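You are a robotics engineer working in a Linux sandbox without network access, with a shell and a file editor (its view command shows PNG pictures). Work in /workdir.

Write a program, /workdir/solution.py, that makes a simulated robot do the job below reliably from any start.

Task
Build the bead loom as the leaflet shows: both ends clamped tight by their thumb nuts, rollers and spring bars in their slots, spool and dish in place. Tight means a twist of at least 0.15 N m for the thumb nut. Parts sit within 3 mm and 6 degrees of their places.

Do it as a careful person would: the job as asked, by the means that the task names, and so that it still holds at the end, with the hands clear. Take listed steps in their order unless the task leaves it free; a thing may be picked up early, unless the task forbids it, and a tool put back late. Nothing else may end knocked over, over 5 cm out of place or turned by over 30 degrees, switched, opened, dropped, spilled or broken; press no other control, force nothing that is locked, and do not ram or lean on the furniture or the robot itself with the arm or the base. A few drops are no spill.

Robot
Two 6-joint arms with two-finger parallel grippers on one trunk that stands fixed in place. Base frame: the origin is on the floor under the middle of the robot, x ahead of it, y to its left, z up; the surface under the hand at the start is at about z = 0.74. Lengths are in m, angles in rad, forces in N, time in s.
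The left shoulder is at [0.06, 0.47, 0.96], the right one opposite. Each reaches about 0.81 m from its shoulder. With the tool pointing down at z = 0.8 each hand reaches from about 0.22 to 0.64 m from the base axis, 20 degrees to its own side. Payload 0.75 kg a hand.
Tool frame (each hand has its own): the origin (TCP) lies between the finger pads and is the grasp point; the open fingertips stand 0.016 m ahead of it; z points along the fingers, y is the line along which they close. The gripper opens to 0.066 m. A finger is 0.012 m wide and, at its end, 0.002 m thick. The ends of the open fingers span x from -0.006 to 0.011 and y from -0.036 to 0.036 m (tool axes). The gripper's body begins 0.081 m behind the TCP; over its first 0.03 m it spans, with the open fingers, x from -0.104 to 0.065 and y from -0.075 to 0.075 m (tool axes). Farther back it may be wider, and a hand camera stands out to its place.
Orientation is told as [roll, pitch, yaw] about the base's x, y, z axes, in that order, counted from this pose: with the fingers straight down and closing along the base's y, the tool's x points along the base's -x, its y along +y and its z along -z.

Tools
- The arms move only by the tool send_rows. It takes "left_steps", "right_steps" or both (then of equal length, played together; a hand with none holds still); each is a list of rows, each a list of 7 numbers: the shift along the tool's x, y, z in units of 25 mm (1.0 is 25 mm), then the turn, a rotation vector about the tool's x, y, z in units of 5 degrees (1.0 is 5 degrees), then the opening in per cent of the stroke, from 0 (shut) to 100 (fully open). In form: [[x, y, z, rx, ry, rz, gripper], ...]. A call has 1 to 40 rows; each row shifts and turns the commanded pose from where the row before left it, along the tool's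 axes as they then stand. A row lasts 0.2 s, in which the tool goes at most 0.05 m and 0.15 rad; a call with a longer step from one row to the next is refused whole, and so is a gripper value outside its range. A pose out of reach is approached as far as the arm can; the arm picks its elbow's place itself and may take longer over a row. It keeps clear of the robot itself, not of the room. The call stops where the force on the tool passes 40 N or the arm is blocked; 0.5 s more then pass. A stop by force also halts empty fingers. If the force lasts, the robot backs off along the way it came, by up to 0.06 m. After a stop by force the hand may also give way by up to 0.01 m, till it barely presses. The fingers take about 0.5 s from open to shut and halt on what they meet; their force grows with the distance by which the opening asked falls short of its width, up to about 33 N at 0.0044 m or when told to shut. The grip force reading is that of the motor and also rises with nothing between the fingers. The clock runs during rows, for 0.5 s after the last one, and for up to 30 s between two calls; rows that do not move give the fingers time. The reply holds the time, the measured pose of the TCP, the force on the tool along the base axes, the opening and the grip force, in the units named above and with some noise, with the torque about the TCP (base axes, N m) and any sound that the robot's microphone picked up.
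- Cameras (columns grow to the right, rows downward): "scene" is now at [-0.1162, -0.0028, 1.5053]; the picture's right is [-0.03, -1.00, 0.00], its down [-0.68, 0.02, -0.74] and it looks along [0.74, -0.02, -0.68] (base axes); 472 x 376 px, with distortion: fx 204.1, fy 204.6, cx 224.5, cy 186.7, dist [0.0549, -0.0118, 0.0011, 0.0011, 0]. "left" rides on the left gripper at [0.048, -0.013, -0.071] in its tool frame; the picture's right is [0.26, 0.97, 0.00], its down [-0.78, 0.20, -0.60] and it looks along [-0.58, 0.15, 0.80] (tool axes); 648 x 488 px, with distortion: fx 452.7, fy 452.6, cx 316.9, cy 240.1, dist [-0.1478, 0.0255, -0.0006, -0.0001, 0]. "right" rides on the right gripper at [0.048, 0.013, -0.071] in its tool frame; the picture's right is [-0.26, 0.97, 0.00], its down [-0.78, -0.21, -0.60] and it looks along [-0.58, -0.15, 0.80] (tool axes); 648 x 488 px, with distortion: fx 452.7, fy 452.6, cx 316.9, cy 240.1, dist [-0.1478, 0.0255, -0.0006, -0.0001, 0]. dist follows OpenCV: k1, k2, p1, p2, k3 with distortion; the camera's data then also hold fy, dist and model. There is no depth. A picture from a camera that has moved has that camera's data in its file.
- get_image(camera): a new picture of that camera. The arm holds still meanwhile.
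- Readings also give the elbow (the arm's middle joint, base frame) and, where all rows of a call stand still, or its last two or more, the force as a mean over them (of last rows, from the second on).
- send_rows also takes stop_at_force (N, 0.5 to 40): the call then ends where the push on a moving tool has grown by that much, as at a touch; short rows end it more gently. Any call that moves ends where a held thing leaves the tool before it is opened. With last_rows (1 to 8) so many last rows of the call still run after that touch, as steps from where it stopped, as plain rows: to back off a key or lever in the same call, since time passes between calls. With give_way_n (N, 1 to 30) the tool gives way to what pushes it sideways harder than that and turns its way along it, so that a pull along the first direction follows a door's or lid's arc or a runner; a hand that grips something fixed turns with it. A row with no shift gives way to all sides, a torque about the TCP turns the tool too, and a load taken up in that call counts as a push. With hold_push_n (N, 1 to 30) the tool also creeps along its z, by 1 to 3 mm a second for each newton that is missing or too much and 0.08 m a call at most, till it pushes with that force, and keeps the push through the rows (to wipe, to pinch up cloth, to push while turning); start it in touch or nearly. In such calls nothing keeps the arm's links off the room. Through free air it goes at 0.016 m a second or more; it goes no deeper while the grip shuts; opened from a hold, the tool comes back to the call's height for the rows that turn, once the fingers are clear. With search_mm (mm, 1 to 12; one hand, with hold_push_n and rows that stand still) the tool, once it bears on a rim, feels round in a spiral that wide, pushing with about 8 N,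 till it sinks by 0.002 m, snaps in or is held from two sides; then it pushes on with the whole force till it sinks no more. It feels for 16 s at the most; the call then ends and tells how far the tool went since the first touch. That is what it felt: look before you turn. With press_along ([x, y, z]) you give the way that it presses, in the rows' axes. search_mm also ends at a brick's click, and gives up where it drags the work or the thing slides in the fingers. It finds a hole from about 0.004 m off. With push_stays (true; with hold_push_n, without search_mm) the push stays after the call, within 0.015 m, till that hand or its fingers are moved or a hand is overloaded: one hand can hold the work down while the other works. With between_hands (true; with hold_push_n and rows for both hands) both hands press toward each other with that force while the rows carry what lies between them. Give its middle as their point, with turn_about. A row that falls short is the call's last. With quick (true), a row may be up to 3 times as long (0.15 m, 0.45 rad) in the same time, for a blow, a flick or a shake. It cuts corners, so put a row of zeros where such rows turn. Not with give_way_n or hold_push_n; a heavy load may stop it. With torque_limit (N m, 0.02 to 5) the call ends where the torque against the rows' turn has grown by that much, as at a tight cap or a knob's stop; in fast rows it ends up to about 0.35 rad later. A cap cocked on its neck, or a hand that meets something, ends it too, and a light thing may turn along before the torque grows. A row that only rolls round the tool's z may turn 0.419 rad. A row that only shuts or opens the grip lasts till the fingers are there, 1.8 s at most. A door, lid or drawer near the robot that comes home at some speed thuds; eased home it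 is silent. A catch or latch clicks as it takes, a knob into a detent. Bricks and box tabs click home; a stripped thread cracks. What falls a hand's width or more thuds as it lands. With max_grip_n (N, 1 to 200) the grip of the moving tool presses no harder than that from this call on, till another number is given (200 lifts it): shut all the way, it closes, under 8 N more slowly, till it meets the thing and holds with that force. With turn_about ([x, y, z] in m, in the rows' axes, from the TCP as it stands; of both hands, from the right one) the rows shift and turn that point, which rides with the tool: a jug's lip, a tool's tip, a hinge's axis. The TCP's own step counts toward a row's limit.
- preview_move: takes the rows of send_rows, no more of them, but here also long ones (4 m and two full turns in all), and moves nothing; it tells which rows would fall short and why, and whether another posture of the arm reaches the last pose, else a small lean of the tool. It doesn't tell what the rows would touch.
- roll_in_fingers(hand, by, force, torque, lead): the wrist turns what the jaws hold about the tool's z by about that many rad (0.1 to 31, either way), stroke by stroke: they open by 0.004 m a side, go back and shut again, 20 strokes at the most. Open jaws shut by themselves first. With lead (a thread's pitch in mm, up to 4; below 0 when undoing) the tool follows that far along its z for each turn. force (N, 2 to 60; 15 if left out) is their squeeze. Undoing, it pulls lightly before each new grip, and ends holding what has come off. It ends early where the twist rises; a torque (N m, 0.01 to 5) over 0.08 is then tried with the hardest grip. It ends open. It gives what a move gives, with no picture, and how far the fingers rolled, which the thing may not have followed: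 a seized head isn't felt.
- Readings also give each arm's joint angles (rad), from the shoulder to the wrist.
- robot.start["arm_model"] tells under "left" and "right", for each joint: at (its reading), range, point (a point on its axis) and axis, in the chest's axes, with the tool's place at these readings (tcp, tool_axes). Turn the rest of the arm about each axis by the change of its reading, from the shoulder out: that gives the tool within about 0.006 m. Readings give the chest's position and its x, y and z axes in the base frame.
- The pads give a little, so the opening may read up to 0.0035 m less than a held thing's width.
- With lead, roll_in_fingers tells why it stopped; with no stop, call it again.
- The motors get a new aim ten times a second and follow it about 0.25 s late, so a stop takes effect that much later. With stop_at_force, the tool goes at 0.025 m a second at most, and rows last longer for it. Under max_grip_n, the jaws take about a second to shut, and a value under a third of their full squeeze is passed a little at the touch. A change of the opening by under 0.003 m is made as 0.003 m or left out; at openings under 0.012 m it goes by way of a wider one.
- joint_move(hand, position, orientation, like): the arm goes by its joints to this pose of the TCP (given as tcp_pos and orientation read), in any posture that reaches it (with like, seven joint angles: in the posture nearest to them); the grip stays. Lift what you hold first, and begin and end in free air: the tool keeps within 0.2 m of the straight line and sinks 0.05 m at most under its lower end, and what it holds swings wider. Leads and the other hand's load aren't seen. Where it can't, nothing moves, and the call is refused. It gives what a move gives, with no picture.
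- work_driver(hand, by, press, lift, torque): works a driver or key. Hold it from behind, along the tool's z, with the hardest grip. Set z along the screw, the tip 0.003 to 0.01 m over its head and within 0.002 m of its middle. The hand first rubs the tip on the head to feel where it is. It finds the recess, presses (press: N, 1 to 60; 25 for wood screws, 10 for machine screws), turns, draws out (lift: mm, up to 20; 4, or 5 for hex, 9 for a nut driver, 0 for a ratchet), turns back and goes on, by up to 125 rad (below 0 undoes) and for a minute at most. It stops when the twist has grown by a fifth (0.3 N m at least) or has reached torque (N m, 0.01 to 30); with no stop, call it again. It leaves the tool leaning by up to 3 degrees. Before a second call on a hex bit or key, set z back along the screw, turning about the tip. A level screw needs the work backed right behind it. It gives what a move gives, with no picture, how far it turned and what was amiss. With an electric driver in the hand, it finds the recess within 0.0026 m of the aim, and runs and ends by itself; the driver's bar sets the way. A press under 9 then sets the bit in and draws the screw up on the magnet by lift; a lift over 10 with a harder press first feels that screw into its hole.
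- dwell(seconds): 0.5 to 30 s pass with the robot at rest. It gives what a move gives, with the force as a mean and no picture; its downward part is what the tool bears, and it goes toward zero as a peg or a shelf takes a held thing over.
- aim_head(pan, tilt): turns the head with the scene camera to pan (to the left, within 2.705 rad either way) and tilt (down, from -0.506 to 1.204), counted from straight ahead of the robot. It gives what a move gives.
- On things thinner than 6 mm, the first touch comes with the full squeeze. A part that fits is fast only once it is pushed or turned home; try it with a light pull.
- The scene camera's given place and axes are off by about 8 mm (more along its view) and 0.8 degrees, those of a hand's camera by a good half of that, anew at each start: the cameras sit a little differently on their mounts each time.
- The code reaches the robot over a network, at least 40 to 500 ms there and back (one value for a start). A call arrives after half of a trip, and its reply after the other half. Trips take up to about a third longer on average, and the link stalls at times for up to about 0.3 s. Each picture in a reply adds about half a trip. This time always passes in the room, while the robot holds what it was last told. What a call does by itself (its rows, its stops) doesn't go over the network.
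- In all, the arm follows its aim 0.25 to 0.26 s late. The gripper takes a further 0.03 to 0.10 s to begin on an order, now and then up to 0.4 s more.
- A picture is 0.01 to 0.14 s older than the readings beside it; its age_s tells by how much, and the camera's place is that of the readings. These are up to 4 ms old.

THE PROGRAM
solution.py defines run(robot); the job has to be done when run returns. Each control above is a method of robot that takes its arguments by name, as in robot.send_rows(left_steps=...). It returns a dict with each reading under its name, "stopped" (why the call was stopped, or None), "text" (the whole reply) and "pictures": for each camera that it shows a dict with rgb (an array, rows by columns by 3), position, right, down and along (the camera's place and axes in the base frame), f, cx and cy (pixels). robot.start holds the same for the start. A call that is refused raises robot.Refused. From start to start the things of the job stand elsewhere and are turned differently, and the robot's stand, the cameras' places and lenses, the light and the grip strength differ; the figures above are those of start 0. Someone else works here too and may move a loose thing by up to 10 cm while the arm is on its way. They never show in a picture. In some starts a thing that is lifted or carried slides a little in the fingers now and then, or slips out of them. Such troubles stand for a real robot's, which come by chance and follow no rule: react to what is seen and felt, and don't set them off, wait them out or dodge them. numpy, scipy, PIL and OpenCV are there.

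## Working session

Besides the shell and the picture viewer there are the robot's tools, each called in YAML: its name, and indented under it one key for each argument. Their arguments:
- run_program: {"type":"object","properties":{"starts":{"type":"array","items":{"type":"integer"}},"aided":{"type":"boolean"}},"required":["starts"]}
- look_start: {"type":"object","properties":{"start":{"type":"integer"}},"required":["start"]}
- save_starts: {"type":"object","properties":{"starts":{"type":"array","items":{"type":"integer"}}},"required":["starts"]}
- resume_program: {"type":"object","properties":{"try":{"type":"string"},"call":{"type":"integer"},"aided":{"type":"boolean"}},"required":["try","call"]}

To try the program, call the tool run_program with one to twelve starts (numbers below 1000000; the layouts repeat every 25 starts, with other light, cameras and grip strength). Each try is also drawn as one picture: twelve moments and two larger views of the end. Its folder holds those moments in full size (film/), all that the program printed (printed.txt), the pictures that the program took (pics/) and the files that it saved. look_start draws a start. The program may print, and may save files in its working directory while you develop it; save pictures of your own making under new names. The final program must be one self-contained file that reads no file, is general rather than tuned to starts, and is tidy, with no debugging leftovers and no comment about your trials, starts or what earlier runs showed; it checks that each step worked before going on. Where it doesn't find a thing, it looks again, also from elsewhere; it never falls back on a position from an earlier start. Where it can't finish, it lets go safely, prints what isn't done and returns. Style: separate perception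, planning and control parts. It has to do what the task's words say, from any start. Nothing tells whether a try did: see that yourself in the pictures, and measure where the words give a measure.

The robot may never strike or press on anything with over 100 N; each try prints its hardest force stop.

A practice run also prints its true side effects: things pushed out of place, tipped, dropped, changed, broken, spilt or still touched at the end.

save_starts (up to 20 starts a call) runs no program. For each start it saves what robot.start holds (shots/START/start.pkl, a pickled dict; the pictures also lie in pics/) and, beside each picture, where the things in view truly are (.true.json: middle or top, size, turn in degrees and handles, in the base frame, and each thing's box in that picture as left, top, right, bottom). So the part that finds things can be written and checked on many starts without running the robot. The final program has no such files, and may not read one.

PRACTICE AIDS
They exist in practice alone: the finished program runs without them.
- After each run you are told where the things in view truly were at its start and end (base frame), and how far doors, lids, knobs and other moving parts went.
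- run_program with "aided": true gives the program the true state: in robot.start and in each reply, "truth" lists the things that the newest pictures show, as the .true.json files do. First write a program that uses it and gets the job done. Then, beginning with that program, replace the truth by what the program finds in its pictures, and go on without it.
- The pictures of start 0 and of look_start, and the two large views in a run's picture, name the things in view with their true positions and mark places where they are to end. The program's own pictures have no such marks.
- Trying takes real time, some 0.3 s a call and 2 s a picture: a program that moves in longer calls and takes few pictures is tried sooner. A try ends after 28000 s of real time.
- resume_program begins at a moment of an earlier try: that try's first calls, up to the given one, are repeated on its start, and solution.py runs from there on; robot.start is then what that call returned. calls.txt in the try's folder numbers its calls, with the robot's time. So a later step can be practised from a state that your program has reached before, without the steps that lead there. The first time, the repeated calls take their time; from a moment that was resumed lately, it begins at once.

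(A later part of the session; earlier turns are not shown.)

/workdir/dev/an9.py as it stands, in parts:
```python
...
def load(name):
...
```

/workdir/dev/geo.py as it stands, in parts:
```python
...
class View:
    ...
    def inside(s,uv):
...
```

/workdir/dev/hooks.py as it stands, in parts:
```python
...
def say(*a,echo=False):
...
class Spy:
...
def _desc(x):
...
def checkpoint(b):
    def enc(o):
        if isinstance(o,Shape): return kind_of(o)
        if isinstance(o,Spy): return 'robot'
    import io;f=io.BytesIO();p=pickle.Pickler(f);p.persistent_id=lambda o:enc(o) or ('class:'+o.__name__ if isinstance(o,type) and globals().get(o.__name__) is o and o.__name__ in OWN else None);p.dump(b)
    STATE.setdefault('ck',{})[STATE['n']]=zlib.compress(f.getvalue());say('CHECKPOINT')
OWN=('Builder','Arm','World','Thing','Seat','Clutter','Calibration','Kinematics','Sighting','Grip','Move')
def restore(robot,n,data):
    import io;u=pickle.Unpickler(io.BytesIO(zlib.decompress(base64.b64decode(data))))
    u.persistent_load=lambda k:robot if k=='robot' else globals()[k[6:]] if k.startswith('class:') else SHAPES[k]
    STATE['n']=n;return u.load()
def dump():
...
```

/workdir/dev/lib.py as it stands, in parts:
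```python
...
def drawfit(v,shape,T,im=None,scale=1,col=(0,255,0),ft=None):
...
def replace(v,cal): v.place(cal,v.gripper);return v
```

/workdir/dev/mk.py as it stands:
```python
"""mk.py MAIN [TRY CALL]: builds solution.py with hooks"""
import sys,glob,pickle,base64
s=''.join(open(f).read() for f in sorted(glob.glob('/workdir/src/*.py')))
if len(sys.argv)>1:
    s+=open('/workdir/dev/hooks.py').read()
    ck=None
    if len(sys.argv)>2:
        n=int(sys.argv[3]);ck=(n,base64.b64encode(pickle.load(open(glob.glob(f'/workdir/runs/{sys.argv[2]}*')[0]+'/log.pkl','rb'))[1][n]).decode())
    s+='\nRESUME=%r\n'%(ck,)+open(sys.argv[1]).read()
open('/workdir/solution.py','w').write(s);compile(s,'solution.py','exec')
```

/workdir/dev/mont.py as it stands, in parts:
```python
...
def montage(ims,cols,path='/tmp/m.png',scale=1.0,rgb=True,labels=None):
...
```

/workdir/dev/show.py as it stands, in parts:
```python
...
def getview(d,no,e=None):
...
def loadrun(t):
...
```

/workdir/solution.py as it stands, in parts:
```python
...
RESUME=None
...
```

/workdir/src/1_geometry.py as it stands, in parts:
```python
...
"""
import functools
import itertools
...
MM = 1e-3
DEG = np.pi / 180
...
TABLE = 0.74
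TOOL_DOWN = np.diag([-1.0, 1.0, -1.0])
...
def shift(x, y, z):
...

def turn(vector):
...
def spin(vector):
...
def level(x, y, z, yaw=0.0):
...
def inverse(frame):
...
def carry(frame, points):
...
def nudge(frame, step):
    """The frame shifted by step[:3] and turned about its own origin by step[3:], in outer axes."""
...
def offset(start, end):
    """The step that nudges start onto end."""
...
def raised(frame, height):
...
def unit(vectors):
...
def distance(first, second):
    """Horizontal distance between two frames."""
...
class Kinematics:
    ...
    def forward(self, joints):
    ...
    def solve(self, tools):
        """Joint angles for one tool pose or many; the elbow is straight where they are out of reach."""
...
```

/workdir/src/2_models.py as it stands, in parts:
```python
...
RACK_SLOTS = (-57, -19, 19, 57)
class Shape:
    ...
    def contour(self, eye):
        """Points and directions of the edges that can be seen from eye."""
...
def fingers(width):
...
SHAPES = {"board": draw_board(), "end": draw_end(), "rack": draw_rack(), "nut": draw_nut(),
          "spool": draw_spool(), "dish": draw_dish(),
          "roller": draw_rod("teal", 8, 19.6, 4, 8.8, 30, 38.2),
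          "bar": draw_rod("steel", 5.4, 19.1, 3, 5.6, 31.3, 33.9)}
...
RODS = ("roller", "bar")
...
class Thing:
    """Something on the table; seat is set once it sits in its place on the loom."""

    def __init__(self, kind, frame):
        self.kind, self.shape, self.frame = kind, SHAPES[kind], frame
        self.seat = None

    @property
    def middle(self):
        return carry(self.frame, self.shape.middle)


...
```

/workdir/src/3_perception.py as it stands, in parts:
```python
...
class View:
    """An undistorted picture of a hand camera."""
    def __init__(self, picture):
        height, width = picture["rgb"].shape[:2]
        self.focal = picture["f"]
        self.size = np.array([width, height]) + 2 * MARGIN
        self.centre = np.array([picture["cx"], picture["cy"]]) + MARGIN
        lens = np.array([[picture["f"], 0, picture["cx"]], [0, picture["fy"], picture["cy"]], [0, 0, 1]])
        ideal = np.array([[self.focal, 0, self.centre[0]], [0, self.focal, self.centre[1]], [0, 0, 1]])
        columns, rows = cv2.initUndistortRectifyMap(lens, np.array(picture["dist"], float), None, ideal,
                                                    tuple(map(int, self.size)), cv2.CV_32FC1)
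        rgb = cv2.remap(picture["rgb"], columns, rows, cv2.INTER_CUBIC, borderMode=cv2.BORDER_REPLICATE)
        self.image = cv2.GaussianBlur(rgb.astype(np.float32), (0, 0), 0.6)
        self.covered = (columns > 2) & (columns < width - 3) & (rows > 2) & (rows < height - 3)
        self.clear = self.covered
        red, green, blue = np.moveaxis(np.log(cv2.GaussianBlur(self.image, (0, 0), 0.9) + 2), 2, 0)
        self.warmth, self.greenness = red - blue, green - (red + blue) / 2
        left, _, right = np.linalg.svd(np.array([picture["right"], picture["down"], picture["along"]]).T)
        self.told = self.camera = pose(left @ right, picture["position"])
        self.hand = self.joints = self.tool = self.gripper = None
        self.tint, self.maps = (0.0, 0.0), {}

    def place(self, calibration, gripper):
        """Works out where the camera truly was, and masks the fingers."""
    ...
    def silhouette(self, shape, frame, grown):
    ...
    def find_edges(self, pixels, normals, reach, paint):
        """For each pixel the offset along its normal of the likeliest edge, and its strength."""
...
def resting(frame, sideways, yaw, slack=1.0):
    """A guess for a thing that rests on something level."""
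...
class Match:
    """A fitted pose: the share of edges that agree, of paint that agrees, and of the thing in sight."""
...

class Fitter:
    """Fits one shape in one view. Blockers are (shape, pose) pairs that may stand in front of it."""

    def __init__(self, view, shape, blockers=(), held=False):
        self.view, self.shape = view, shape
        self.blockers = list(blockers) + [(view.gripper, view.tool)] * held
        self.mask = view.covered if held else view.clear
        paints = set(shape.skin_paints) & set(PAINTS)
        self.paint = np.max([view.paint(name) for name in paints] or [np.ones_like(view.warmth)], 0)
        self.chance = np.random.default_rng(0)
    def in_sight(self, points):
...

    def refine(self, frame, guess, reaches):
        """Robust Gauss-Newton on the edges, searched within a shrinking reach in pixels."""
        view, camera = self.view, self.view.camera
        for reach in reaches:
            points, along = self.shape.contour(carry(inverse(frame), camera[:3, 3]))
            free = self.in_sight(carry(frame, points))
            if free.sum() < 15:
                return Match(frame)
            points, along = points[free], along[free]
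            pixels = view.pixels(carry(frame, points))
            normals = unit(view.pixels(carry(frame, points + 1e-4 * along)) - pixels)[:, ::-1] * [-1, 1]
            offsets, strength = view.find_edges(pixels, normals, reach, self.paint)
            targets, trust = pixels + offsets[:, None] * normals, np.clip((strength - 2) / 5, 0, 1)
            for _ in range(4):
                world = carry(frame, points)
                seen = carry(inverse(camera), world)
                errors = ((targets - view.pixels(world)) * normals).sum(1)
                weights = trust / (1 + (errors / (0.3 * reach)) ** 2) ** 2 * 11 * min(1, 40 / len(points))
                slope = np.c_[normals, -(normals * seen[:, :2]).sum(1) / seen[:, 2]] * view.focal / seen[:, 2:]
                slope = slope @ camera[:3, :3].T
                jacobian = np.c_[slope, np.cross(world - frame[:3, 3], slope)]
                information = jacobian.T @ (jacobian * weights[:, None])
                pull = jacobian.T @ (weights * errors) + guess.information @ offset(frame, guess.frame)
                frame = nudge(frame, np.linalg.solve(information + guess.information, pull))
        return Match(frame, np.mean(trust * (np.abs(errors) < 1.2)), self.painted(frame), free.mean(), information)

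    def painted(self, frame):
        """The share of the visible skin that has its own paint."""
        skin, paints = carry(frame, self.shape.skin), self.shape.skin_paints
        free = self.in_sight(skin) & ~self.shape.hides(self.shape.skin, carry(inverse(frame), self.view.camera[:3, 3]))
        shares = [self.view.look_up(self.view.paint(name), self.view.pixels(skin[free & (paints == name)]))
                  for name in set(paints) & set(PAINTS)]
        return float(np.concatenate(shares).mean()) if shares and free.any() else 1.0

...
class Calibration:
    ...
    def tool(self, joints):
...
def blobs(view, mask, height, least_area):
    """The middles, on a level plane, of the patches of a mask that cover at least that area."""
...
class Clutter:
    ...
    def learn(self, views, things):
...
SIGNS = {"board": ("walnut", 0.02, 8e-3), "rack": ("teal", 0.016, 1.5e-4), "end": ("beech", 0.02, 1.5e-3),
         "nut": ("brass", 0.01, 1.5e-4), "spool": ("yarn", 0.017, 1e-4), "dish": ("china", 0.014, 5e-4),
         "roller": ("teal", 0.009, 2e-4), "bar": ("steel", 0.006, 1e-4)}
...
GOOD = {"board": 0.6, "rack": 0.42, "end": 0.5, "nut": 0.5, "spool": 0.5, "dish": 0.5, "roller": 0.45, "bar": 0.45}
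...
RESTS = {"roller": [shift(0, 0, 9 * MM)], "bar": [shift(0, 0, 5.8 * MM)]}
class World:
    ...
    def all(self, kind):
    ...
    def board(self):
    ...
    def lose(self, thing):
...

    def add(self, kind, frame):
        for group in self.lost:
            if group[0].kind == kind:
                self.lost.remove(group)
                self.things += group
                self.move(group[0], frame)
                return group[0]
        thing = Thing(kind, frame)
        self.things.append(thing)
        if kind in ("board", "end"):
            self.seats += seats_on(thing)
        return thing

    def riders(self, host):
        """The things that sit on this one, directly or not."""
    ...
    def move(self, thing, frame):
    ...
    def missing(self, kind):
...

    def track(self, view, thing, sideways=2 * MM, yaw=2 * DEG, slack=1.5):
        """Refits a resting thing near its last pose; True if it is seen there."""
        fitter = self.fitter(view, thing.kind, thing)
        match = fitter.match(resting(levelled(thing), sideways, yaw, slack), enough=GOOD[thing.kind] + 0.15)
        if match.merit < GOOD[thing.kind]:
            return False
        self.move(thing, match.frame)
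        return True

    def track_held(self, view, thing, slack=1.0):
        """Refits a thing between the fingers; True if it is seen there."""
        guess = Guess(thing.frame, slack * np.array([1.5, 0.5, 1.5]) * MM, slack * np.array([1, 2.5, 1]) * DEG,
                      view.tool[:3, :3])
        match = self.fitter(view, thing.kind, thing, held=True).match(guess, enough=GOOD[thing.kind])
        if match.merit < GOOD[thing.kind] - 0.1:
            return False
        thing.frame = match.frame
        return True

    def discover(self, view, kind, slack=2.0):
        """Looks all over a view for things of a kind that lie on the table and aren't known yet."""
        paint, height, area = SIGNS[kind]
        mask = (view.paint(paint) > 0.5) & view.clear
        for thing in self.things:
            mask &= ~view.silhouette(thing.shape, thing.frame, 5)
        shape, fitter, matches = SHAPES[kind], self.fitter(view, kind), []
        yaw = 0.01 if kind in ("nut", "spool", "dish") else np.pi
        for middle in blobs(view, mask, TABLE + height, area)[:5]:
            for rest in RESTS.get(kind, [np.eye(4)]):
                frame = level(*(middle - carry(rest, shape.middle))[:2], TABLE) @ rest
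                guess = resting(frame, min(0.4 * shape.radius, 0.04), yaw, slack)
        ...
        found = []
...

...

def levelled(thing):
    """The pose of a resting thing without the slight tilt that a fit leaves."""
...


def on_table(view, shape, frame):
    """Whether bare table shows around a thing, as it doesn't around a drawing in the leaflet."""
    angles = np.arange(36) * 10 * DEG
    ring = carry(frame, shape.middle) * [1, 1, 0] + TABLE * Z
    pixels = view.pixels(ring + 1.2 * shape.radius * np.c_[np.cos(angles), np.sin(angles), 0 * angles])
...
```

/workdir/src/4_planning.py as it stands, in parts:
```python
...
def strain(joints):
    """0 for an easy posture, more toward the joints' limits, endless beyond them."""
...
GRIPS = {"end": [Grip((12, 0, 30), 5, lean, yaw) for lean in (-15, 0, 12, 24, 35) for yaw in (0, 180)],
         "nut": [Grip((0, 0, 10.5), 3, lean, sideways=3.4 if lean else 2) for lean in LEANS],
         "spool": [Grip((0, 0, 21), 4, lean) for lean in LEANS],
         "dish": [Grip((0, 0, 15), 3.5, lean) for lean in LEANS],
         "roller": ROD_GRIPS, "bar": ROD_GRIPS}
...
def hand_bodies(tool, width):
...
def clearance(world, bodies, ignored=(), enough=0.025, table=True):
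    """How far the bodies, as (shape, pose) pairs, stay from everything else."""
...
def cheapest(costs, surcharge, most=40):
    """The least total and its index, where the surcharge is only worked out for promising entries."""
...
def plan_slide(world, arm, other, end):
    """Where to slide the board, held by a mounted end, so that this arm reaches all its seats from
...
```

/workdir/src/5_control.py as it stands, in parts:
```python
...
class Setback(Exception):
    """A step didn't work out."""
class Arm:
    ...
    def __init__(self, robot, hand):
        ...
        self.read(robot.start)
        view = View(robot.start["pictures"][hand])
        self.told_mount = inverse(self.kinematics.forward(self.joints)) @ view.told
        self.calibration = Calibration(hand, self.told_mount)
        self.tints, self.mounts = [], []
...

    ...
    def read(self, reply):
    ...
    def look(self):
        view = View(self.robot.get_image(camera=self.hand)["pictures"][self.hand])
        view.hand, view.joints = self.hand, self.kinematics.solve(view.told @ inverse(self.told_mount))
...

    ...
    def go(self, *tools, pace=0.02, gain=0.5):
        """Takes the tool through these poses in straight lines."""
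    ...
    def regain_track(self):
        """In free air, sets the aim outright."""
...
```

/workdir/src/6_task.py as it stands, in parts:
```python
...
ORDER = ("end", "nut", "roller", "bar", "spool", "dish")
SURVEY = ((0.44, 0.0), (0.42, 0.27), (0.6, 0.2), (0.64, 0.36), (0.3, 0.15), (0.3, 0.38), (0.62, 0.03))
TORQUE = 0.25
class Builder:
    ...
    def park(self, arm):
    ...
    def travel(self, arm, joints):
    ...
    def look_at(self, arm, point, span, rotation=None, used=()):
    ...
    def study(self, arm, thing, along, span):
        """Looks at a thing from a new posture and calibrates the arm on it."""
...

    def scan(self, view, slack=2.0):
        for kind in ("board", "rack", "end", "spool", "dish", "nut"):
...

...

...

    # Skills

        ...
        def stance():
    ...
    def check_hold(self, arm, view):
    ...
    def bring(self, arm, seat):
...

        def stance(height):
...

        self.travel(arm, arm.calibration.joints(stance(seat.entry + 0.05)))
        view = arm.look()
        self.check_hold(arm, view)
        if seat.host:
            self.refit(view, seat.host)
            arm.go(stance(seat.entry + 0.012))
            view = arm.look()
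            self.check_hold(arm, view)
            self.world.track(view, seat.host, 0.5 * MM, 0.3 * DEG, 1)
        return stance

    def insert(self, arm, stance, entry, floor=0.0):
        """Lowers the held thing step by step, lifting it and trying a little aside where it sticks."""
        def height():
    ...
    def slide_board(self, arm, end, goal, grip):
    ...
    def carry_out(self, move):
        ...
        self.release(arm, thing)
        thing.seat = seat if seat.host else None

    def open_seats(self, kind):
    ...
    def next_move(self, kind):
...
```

View /tmp/m.png

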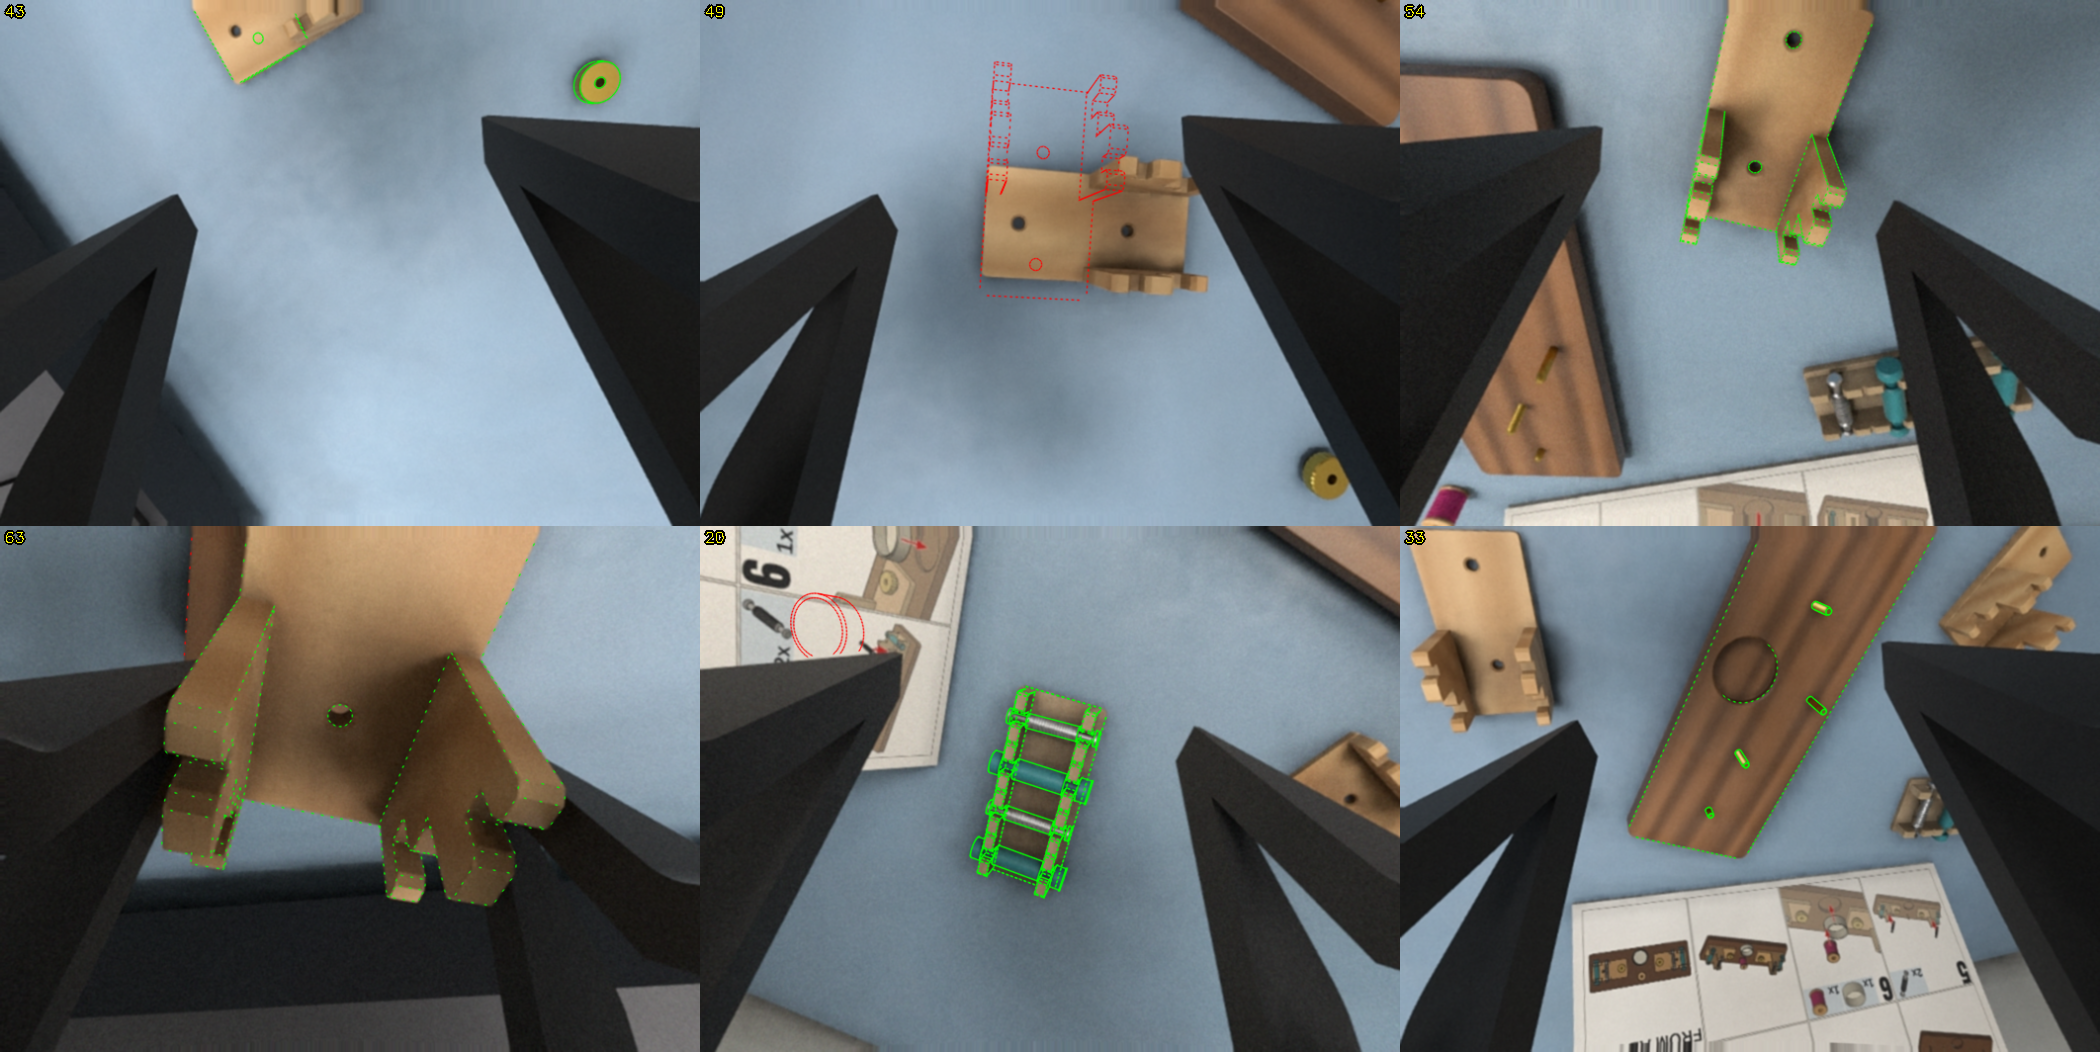

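```bash
cd /workdir; python - <<'EOF'
p='/workdir/src/3_perception.py';s=open(p).read()
old=s[s.index("    def refine(self, frame, guess, reaches):"):s.index("    def painted(self, frame):")]
new='''    def outline(self, frame):
        """The edge points in sight, their pixels and normals, and their share of all that face the camera."""
        points, along = self.shape.contour(carry(inverse(frame), self.view.camera[:3, 3]))
        free = self.in_sight(carry(frame, points))
        points, along = points[free], along[free]
        pixels = self.view.pixels(carry(frame, points))
        normals = unit(self.view.pixels(carry(frame, points + 1e-4 * along)) - pixels)[:, ::-1] * [-1, 1]
        return points, pixels, normals, free.mean()

    def slopes(self, points, normals, pivot):
        """How the points' pixels move along the normals as the thing shifts and turns about a pivot."""
        seen = carry(inverse(self.view.camera), points)
        slope = np.c_[normals, -(normals * seen[:, :2]).sum(1) / seen[:, 2]] * self.view.focal / seen[:, 2:]
        slope = slope @ self.view.camera[:3, :3].T
        return np.c_[slope, np.cross(points - pivot, slope)] * np.sqrt(11 * min(1, 40 / max(1, len(points))))

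    def doubt(self, frame, point):
        """How far off a fit in this view may leave the thing near a point."""
        points, _, normals, _ = self.outline(frame)
        slopes = self.slopes(carry(frame, points), normals, point) / 4
        variances = np.diag(np.linalg.inv(slopes.T @ slopes + resting(frame, 5 * MM, 3 * DEG, 2).information))
        return np.sqrt(variances @ [1, 1, 0.3, 0, 0, 0.04 ** 2])

    def refine(self, frame, guess, reaches):
        """Robust Gauss-Newton on the edges, searched within a shrinking reach in pixels."""
        for reach in reaches:
            points, pixels, normals, sight = self.outline(frame)
            if len(points) < 15:
                return Match(frame)
            offsets, strength = self.view.find_edges(pixels, normals, reach, self.paint)
            targets, trust = pixels + offsets[:, None] * normals, np.clip((strength - 2) / 5, 0, 1)
            for _ in range(4):
                errors = ((targets - self.view.pixels(carry(frame, points))) * normals).sum(1)
                weights = trust / (1 + (errors / (0.3 * reach)) ** 2) ** 2
                slopes = self.slopes(carry(frame, points), normals, frame[:3, 3])
                scale = np.sqrt(11 * min(1, 40 / len(points)))
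                information = slopes.T @ (slopes * weights[:, None])
                pull = slopes.T @ (scale * weights * errors) + guess.information @ offset(frame, guess.frame)
                frame = nudge(frame, np.linalg.solve(information + guess.information, pull))
        return Match(frame, np.mean(trust * (np.abs(errors) < 1.2)), self.painted(frame), sight, information)

'''
new=new.replace(" * np.sqrt(11 * min(1, 40 / max(1, len(points))))","").replace("""        slopes = self.slopes(carry(frame, points), normals, point) / 4
        variances = np.diag(np.linalg.inv(slopes.T @ slopes + resting(frame, 5 * MM, 3 * DEG, 2).information))
""","""        slopes = self.slopes(carry(frame, points), normals, point)
        information = slopes.T @ slopes * edge_weight(len(points)) / 16
        variances = np.diag(np.linalg.inv(information + resting(frame, 5 * MM, 3 * DEG, 2).information))
""").replace("""                weights = trust / (1 + (errors / (0.3 * reach)) ** 2) ** 2
""","""                weights = trust / (1 + (errors / (0.3 * reach)) ** 2) ** 2 * edge_weight(len(points))
""").replace("""                scale = np.sqrt(11 * min(1, 40 / len(points)))
""","").replace("(scale * weights * errors)","(weights * errors)")
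s=s.replace(old,new)
s=s.replace('''class Fitter:
''','''def edge_weight(count):
    """Each edge point is good to 0.3 px, but many of them are worth no more than forty."""
    return 11 * 40 / max(40, count)


class Fitter:
''')
old=s[s.index("    def track(self, view"):s.index("    def track_held")]
new='''    def track(self, view, thing, sideways=2 * MM, yaw=2 * DEG, slack=1.5):
        """Refits a resting thing near its last pose; True if it is seen there."""
        guess = resting(raised(levelled(thing), thing.height - thing.frame[2, 3]), sideways, yaw, slack)
        match = self.fitter(view, thing.kind, thing).match(guess, enough=GOOD[thing.kind] + 0.15)
        if match.merit < GOOD[thing.kind]:
            return False
        self.move(thing, match.frame)
        return True

'''
s=s.replace(old,new)
old=s[s.index("    def discover(self, view"):s.index("def levelled")]
new='''    def discover(self, view, kind, slack=1.5):
        """Looks all over a view for things of a kind that lie on the table and aren't known yet."""
        paint, height, area = SIGNS[kind]
        mask = (view.paint(paint) > 0.5) & view.clear
        for thing in self.things:
            mask &= ~view.silhouette(thing.shape, thing.frame, 5)
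        shape, fitter, matches = SHAPES[kind], self.fitter(view, kind), []
        yaw = 0.01 if kind in ("nut", "spool", "dish") else np.pi
        middles = [middle for middle in blobs(view, mask, TABLE + height, area) if on_table(view, shape, middle)]
        for middle, rest in itertools.product(middles[:5], RESTS.get(kind, [np.eye(4)])):
            frame = level(*(middle - carry(rest, shape.middle))[:2], TABLE) @ rest
            guess = resting(frame, min(0.4 * shape.radius, 0.04), yaw, slack)
            matches.append((fitter.match(guess, tries=3 if yaw < 1 else 6, enough=0.8), frame[2, 3]))
            if kind in ("board", "end"):
                about = resting(matches[-1][0].frame @ spin(np.pi * Z), 5 * MM, 3 * DEG, slack)
                matches.append((fitter.match(about, tries=0), frame[2, 3]))
        for match, height in sorted(matches, key=lambda entry: -entry[0].merit):
            apart = all(distance(match.frame, other.frame) > shape.radius for other in self.all(kind))
            if self.missing(kind) and apart and match.merit > GOOD[kind] and match.sight > 0.6:
                self.add(kind, match.frame, height)

    def read_rack(self, view):
        """Finds the rods that lie in the rack's slots."""
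        for rack, x in itertools.product(self.all("rack"), RACK_SLOTS):
            for kind, height in (("roller", 16 * MM), ("bar", 15 * MM)):
                frame = rack.frame @ level(x * MM, 0, height, np.pi / 2)
                taken = any(distance(frame, rod.frame) < 0.015 for rod in self.things if rod.kind in RODS)
                if self.missing(kind) and not taken:
                    match = self.fitter(view, kind).match(resting(frame, 1.5 * MM, 1.5 * DEG), tries=2, enough=0.6)
                    if match.merit > GOOD[kind] and match.paint > 0.3 and match.sight > 0.6:
                        self.add(kind, match.frame, TABLE + height)


'''
s=s.replace(old,new)
s=s.replace("def add(self, kind, frame):","def add(self, kind, frame, height=TABLE):").replace("""                self.move(group[0], frame)
""","""                self.move(group[0], frame)
                group[0].height = height
""").replace("thing = Thing(kind, frame)","thing = Thing(kind, frame, height)")
s=s.replace('''def on_table(view, shape, frame):''','''def on_table(view, shape, middle):''').replace("ring = carry(frame, shape.middle) * [1, 1, 0] + TABLE * Z","ring = middle * [1, 1, 0] + TABLE * Z")
open(p,'w').write(s)

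p='/workdir/src/2_models.py';s=open(p).read()
s=s.replace('''    """Something on the table; seat is set once it sits in its place on the loom."""

    def __init__(self, kind, frame):
        self.kind, self.shape, self.frame = kind, SHAPES[kind], frame
''','''    """A thing, resting with its origin at a known height; seat is set once it sits in its place."""

    def __init__(self, kind, frame, height):
        self.kind, self.shape, self.frame, self.height = kind, SHAPES[kind], frame, height
''')
open(p,'w').write(s)

p='/workdir/src/4_planning.py';s=open(p).read()
s+='''

def plan_peek(world, arm, seat, tool):
    """A posture near the tool's pose, and turned alike, from which the seat's host shows well past
    the thing in the hand. None if there is none."""
    view = copy.copy(arm.view)
    view.place(arm.calibration, fingers(arm.width))
    fitter = Fitter(view, seat.host.shape, [(other.shape, other.frame) for other in world.riders(seat.host)])
    fitter.mask = view.clear & ~view.silhouette(arm.held.shape, view.tool @ arm.hold, 6)
    steps = np.mgrid[-0.125:0.13:0.025, -0.125:0.13:0.025, 0:0.11:0.05].reshape(3, -1).T
    tools = np.array([shift(*step) @ tool for step in steps])
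    joints = arm.calibration.joints(tools)

    def surcharge(index):
        view.camera = tools[index] @ arm.calibration.mount
        bodies = hand_bodies(tools[index], arm.width) + [(arm.held.shape, tools[index] @ arm.hold)]
        if clearance(world, bodies, [arm.held]) < 0.015:
            return np.inf
        return fitter.doubt(seat.host.frame, seat.frame[:3, 3]) / MM

    _, index = cheapest(2.5 * np.linalg.norm(steps, axis=1) + 0.1 * strain(joints), surcharge, len(steps))
    return None if index is None else joints[index]
'''
open(p,'w').write(s)
p='/workdir/src/1_geometry.py';s=open(p).read()
s=s.replace("import functools","import copy\nimport functools")
open(p,'w').write(s)
p='/workdir/src/5_control.py';s=open(p).read()
s=s.replace("""        view = View(robot.start["pictures"][hand])
        self.told_mount = inverse(self.kinematics.forward(self.joints)) @ view.told
""","""        self.view = View(robot.start["pictures"][hand])
        self.told_mount = inverse(self.kinematics.forward(self.joints)) @ self.view.told
""").replace("        view = View(self.robot.get_image","        view = self.view = View(self.robot.get_image")
open(p,'w').write(s)

p='/workdir/src/6_task.py';s=open(p).read()
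old=s[s.index("    def scan(self"):s.index("    # Skills")]
new='''    def scan(self, view):
        for kind in ("board", "rack", "end", "spool", "dish", "nut"):
            if self.world.missing(kind):
                self.world.discover(view, kind)
        self.world.read_rack(view)

    def overlook(self, arm, spot):
        """Looks at a spot on the table from high up and from the arm's own side."""
        outward = np.subtract(spot, arm.kinematics.shoulder[:2])
        return self.look_at(arm, np.r_[spot, TABLE], 0.38, turn(np.arctan2(*outward[::-1]) * Z) @ TOOL_DOWN)

    def get_bearings(self):
        world = self.world
        for arm in self.arms:
            arm.regain_track()
            self.park(arm)
        for arm in self.arms:
            side = np.sign(arm.kinematics.shoulder[1])
            for x, y in SURVEY:
                if world.missing("board"):
                    world.discover(self.overlook(arm, (x, y * side)), "board", 14)
            for along, span in ((0, 0.36), (0.05, 0.28), (-0.05, 0.28), (0, 0.24), (0, 0.3)):
                self.study(arm, world.board, along, span)
            views = []
            for x, y in SURVEY[1:4]:
                views.append(self.overlook(arm, (x, y * side)))
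                self.scan(views[-1])
            for thing in world.all("end") + world.all("rack"):
                if thing.frame[1, 3] * side > 0:
                    for span in (0.22, 0.19):
                        self.study(arm, thing, 0, span)
            for view in views:
                view.place(arm.calibration, view.gripper)
                self.scan(view)
            world.clutter.learn(views, world.things)

    def refit(self, view, thing):
        if not (self.world.track(view, thing, 3 * MM, 2 * DEG) or self.world.track(view, thing, 12 * MM, 15 * DEG, 3)):
            self.world.lose(thing)
            raise Setback(f"the {thing.kind} isn't where it was")

'''
s=s.replace(old,new)
s=s.replace("SURVEY = ((0.44, 0.0), (0.42, 0.27), (0.6, 0.2), (0.64, 0.36), (0.3, 0.15), (0.3, 0.38), (0.62, 0.03))","SURVEY = ((0.44, 0.03), (0.38, 0.25), (0.56, 0.15), (0.58, 0.3), (0.3, 0.15), (0.3, 0.38), (0.62, 0.03))")
s=s.replace("""        self.travel(arm, arm.calibration.joints(stance(seat.entry + 0.05)))
        view = arm.look()
        self.check_hold(arm, view)
        if seat.host:
            self.refit(view, seat.host)
            arm.go(stance(seat.entry + 0.012))
            view = arm.look()
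            self.check_hold(arm, view)
            self.world.track(view, seat.host, 0.5 * MM, 0.3 * DEG, 1)
        return stance
""","""        if seat.host:
            self.travel(arm, plan_peek(self.world, arm, seat, stance(seat.entry + 0.04)))
            view = arm.look()
            self.check_hold(arm, view)
            self.refit(view, seat.host)
        self.travel(arm, arm.calibration.joints(stance(seat.entry + 0.03)))
        arm.go(stance(seat.entry + 0.012))
        self.check_hold(arm, arm.look())
        return stance
""")
s=s.replace("        thing.seat = seat if seat.host else None\n","        thing.seat, thing.height = seat if seat.host else None, seat.frame[2, 3]\n")
open(p,'w').write(s)
p='/workdir/dev/hooks.py';s=open(p).read()
s=s.replace("        if isinstance(o,Spy): return 'robot'\n","        if isinstance(o,Spy): return 'robot'\n        if isinstance(o,View): return 'view:'+o.hand\n")
s=s.replace("lambda k:robot if k=='robot' else","lambda k:robot if k=='robot' else None if k.startswith('view:') else")
open(p,'w').write(s)
EOF
cat > dev/m1.py <<'EOF'
def run(robot):
    robot=Spy(robot)
    try:
        if RESUME: b=restore(robot,*RESUME)
        else:
            b=Builder(robot);b.get_bearings();checkpoint(b)
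            say([_desc(t) for t in b.world.things],echo=True)
        m=b.next_move('end');b.carry_out(m);checkpoint(b)
        r=plan_slide(b.world,b.arms[0],b.arms[1],m.thing)
        if r: b.slide_board(b.arms[0],m.thing,*r);checkpoint(b)
    except Exception: say(traceback.format_exc()[-700:],echo=True)
    dump()
EOF
python dev/mk.py dev/m1.py
```

```text
(no output)
```

run_program:
  starts: [2]

```text
start 2: the program ran to its end; ended at 138 s after 64 calls; force stops 0; side effects: loom end is still touched; picture: runs/011_start2/film.png
truly, at the start (base frame, m): bead loom board middle [0.452, 0.047, 0.763], turned -22.0 degrees; bead loom end middle [0.375, 0.254, 0.771], turned -34.0 degrees; warp roller middle [0.603, 0.355, 0.756], turned -93.0 degrees; spring bar middle [0.601, 0.317, 0.755], turned -93.0 degrees; bead loom end middle [0.419, -0.149, 0.771], turned 3.0 degrees; warp roller middle [0.599, 0.279, 0.756], turned -93.0 degrees; spring bar middle [0.597, 0.241, 0.755], turned -93.0 degrees; bead dish middle [0.652, -0.363, 0.751], turned -71.0 degrees; warp spool middle [0.631, -0.155, 0.757], turned -97.0 degrees; thumb nut middle [0.551, -0.117, 0.747], turned -84.0 degrees; thumb nut middle [0.584, -0.278, 0.747], turned -128.0 degrees; roller rest middle [0.6, 0.297, 0.752], turned -93.0 degrees; bead loom leaflet middle [0.776, 0.082, 0.873], turned -92.0 degrees
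truly, at the end (base frame, m): bead loom board middle [0.452, 0.047, 0.763], turned -22.0 degrees; bead loom end middle [0.332, 0.085, 0.854], turned 158.0 degrees; bead loom end middle [0.419, -0.149, 0.771], turned 3.0 degrees; bead dish middle [0.652, -0.363, 0.751], turned -71.0 degrees; warp spool middle [0.631, -0.155, 0.757], turned -97.0 degrees; thumb nut middle [0.551, -0.117, 0.747], turned -84.0 degrees; thumb nut middle [0.584, -0.278, 0.747], turned -128.0 degrees; roller rest middle [0.6, 0.297, 0.752], turned -93.0 degrees
51 112s ['board[452.   43.5 740. ]', 'rack[598.3 287.8 740. ]', 'end[373.1 247.6 740. ]', 'bar[595.5 231.  755.1]', 'roller[596.5 269.5 756. ]', 'bar[600.4 307.5 755.3]', 'roller[600.9 345.8 756.5]', 'end[ 418.2 -153.3  740. ]', 'spool[ 630.6 -159.6  739.5]', 'nut[ 549.1 -121.6  739.7]', 'nut[ 580.8 -282.7  739.7]', 'dish[ 649.8 -367.9  739.7]']
64 137s Traceback (most recent call last):
  File "solution.py", line 1664, in run
    m=b.next_move('end');b.carry_out(m);checkpoint(b)
                         ~~~~~~~~~~~^^^
  File "solution.py", line 1613, in g
    r=f(self,*a,**k)
  File "solution.py", line 1575, in carry_out
    stance = self.bring(arm, seat)
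  File "solution.py", line 1613, in g
    r=f(self,*a,**k)
  File "solution.py", line 1532, in bring
    self.refit(view, seat.host)
    ~~~~~~~~~~^^^^^^^^^^^^^^^^^
  File "solution.py", line 1471, in refit
    raise Setback(f"the {thing.kind} isn't where it was")
<run_path>.Setback: the board isn't where it was
```

```bash
cd /workdir; sed -n '/CHECKPOINT/,/Traceback/p' runs/011_start2/log.txt | cut -c1-150; python dev/show.py 011 x1.5 64
```

```text
51 112s CHECKPOINT
51 112s ['board[452.   43.5 740. ]', 'rack[598.3 287.8 740. ]', 'end[373.1 247.6 740. ]', 'bar[595.5 231.  755.1]', 'roller[596.5 269.5 756. ]', 'bar[
51 112s CARRY_OUT left end[373.1 247.6 740. ]->end[357.8  82.5 760. ] cost 0.3 lean 0
51 112s TAKE left end[373.1 247.6 740. ] 
52 117s   go r [ 320.33 -378.96  998.69] err [ 0.33  1.04 -1.31  0.03 -0.05  0.36] F [6.6, 2.5, 2.3] w65.9
53 119s   go l [345.95 250.14 878.85] err [ 4.52 -3.58 -0.93 -0.55 -0.2   0.29] F [-3.8, 3.9, 0.8] w65.9
54 119s   fit 54 end  m0.80 e0.80 p0.74 s0.92 [ 2.82  3.49  0.05 -0.25  0.02  0.44]
55 121s   go l [390.73 243.02 841.37] err [ 2.12  0.68 -2.55  0.03 -0.34 -0.29] F [-5.0, 3.4, 1.8] w65.9
56 122s   go l [388.45 243.82 825.29] err [-0.17  1.48 -1.62  0.18  0.14 -0.04] F [1.6, 0.7, 3.3] w65.9
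57 123s   go l [388.25 243.83 824.79] err [-0.36  1.49 -2.12  0.19  0.14  0.08] F [0.8, -0.5, 1.9] w65.9
58 124s   go l [386.02 243.67 824.69] err [-2.6   1.33 -2.22  0.41  0.63  0.17] F [0.0, 0.0, 0.2] w65.9
59 126s   go l [387.52 242.14 785.36] err [-1.1  -0.2   0.31  0.1   0.2  -0.31] F [0.6, -1.4, 3.5] w65.9
60 127s   go l [387.88 242.1  780.87] err [-0.73 -0.24 -0.18 -0.03  0.1   0.01] F [0.8, -0.6, 2.8] w65.9
61 128s   grip 0.0 -> 56.9 33.0 [388.09 242.12 780.57]
61 128s LIFT left end[376.  251.1 740. ]
62 130s   go l [388.31 241.69 809.14] err [ 0.22 -0.43 -1.44  0.09  0.15  0.09] F [0.2, -0.6, -5.7] w56.9
62 130s BRING left end[357.8  82.5 760. ]
63 137s   go l [318.47  88.23 864.21] err [-0.33 -0.06  1.49 -0.07  0.   -0.24] F [-4.3, 5.6, 0.0] w56.9
64 137s   fit 64 end held m0.68 e0.68 p0.87 s0.88 [-0.13 -0.1  -0.09  0.07  0.06 -0.04]
64 137s   fit 64 board  m0.02 e0.05 p0.09 s0.43 [ 1.81  1.74 -0.11 -0.04 -0.    1.25]
64 137s   fit 64 board  m0.02 e0.05 p0.09 s0.43 [ 0.02 -0.44 -0.07  0.   -0.01  0.17]
64 137s Traceback (most recent call last):
```

View /tmp/m.png

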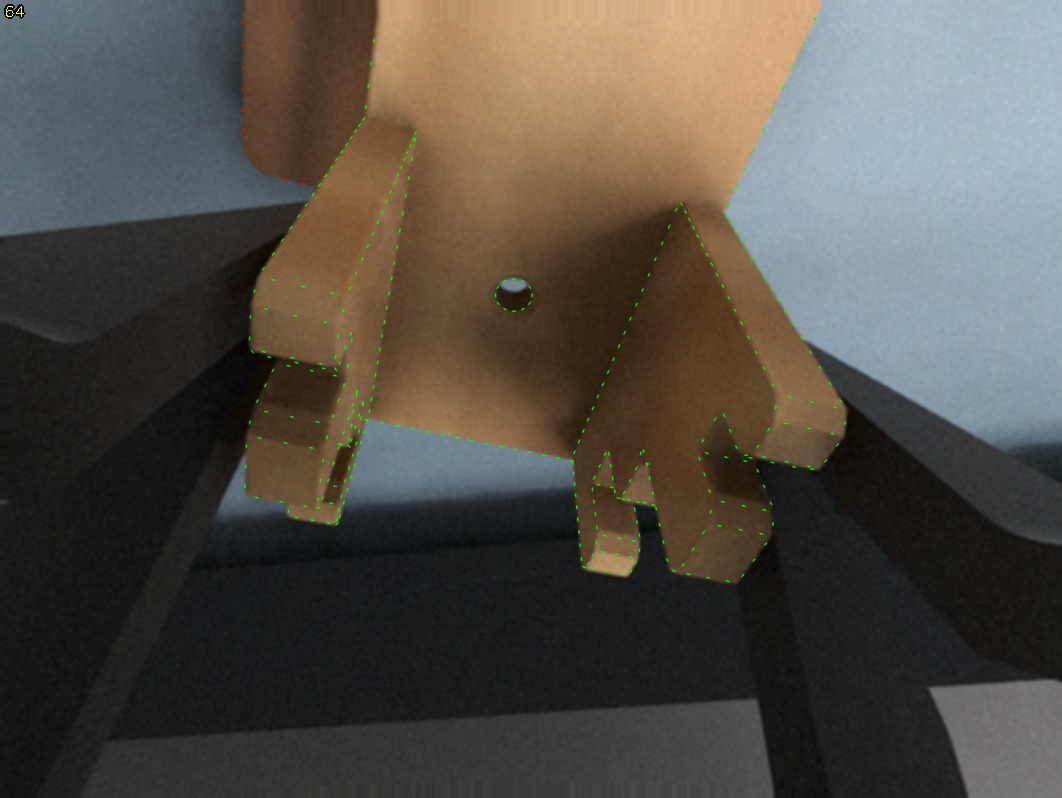

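```bash
cd /workdir; python - <<'EOF'
p='/workdir/src/3_perception.py';s=open(p).read()
s=s.replace("""        self.covered = (columns > 2) & (columns < width - 3) & (rows > 2) & (rows < height - 3)
""","""        inside = (columns > 2) & (columns < width - 3) & (rows > 2) & (rows < height - 3)
        self.covered = np.pad(inside[3:-3, 3:-3], 3)
""")
open(p,'w').write(s)
EOF
cat > dev/an14.py <<'EOF'
from show import *
import base64
exec(open('dev/hooks.py').read().split('def _look')[0]);exec('def _desc'+open('dev/hooks.py').read().split('def _desc')[1].split('for _n')[0]);exec('OWN='+open('dev/hooks.py').read().split('OWN=')[1])
d,L=loadrun('011');b=restore(None,51,base64.b64encode(pickle.load(open(d+'/log.pkl','rb'))[1][51]))
e=[x for x in L if x['tag']=='fit' and x['held']][0];v=getview(d,64,e);arm=b.arms[0];arm.view=v;arm.width=.057
m=b.next_move('end');arm.held=m.thing;ims=[]
for g in (GRIPS['end'][2],GRIPS['end'][3]):
  for seat in b.open_seats('end'):
    arm.hold=inverse(g.local);tool=raised(seat.frame,.062)@g.local;t0=time.time()
    if seat.frame[0,3]>.45: b.world.move(b.world.board,shift(-.1,.05,0)@b.world.board.frame);tool=raised(seat.frame,.062)@g.local
    q=plan_peek(b.world,arm,seat,tool);T=arm.calibration.tool(q);v.tool=T;v.camera=T@arm.calibration.mount
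    f=Fitter(v,SHAPES['board']);f.mask=v.clear&~v.silhouette(arm.held.shape,T@arm.hold,6);print(offset(tool,T)[:3],f.doubt(seat.host.frame,seat.frame[:3,3])*1e3,time.time()-t0)
    im=np.uint8(np.dstack([f.mask*150]*3));ims.append(drawfit(v,SHAPES['board'],seat.host.frame,im,1,(255,0,0),f))
montage(ims,4,scale=.6)
EOF
python dev/an14.py
```

```text
[-0.1   0.02  0.  ] 0.33706976394031984 0.4162437915802002
[ 0.1 -0.   0. ] 0.4398829515574043 0.7524223327636719
[-0.07 -0.03  0.  ] 0.5971915227018173 0.29262471199035645
[0.08 0.02 0.  ] 0.5949520625512613 0.7349648475646973
```

View /tmp/m.png

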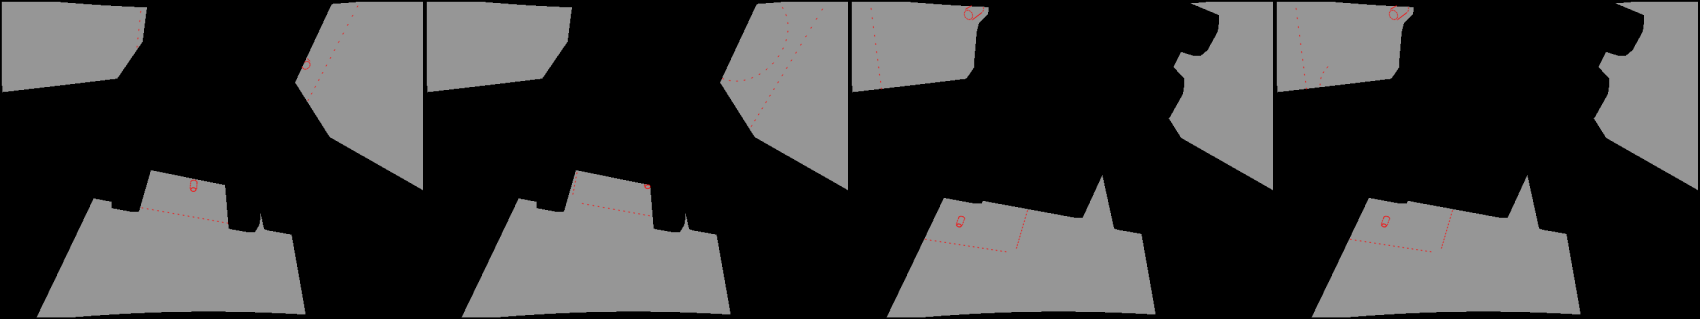

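```bash
cd /workdir; sed -i 's/view.tool @ arm.hold, 6)/view.tool @ arm.hold, 12)/' src/4_planning.py; python dev/mk.py dev/m1.py 011 51
```

```text
(no output)
```

resume_program:
  try: "011_start2"
  call: 51

```text
start 2: the program ran to its end; ended at 203 s after 62 calls; force stops 0; side effects: none; picture: runs/012_start2/film.png
truly, at the start (base frame, m): bead loom board middle [0.452, 0.047, 0.763], turned -22.0 degrees; bead loom end middle [0.375, 0.254, 0.771], turned -34.0 degrees; warp roller middle [0.603, 0.355, 0.756], turned -93.0 degrees; spring bar middle [0.601, 0.317, 0.755], turned -93.0 degrees; bead loom end middle [0.419, -0.149, 0.771], turned 3.0 degrees; warp roller middle [0.599, 0.279, 0.756], turned -93.0 degrees; spring bar middle [0.597, 0.241, 0.755], turned -93.0 degrees; bead dish middle [0.652, -0.363, 0.751], turned -71.0 degrees; warp spool middle [0.631, -0.155, 0.757], turned -97.0 degrees; thumb nut middle [0.551, -0.117, 0.747], turned -84.0 degrees; thumb nut middle [0.584, -0.278, 0.747], turned -128.0 degrees; roller rest middle [0.6, 0.297, 0.752], turned -93.0 degrees; bead loom leaflet middle [0.776, 0.082, 0.873], turned -92.0 degrees
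truly, at the end (base frame, m): bead loom board middle [0.395, 0.044, 0.763], turned 36.0 degrees; bead loom end middle [0.312, -0.015, 0.792], turned -145.0 degrees; warp roller middle [0.603, 0.355, 0.756], turned -93.0 degrees; bead loom end middle [0.419, -0.149, 0.771], turned 3.0 degrees; warp roller middle [0.599, 0.279, 0.756], turned -93.0 degrees; spring bar middle [0.597, 0.241, 0.755], turned -93.0 degrees; bead dish middle [0.652, -0.363, 0.751], turned -71.0 degrees; warp spool middle [0.631, -0.155, 0.757], turned -97.0 degrees; thumb nut middle [0.551, -0.117, 0.747], turned -84.0 degrees; thumb nut middle [0.584, -0.278, 0.747], turned -128.0 degrees; roller rest middle [0.6, 0.297, 0.752], turned -93.0 degrees
```

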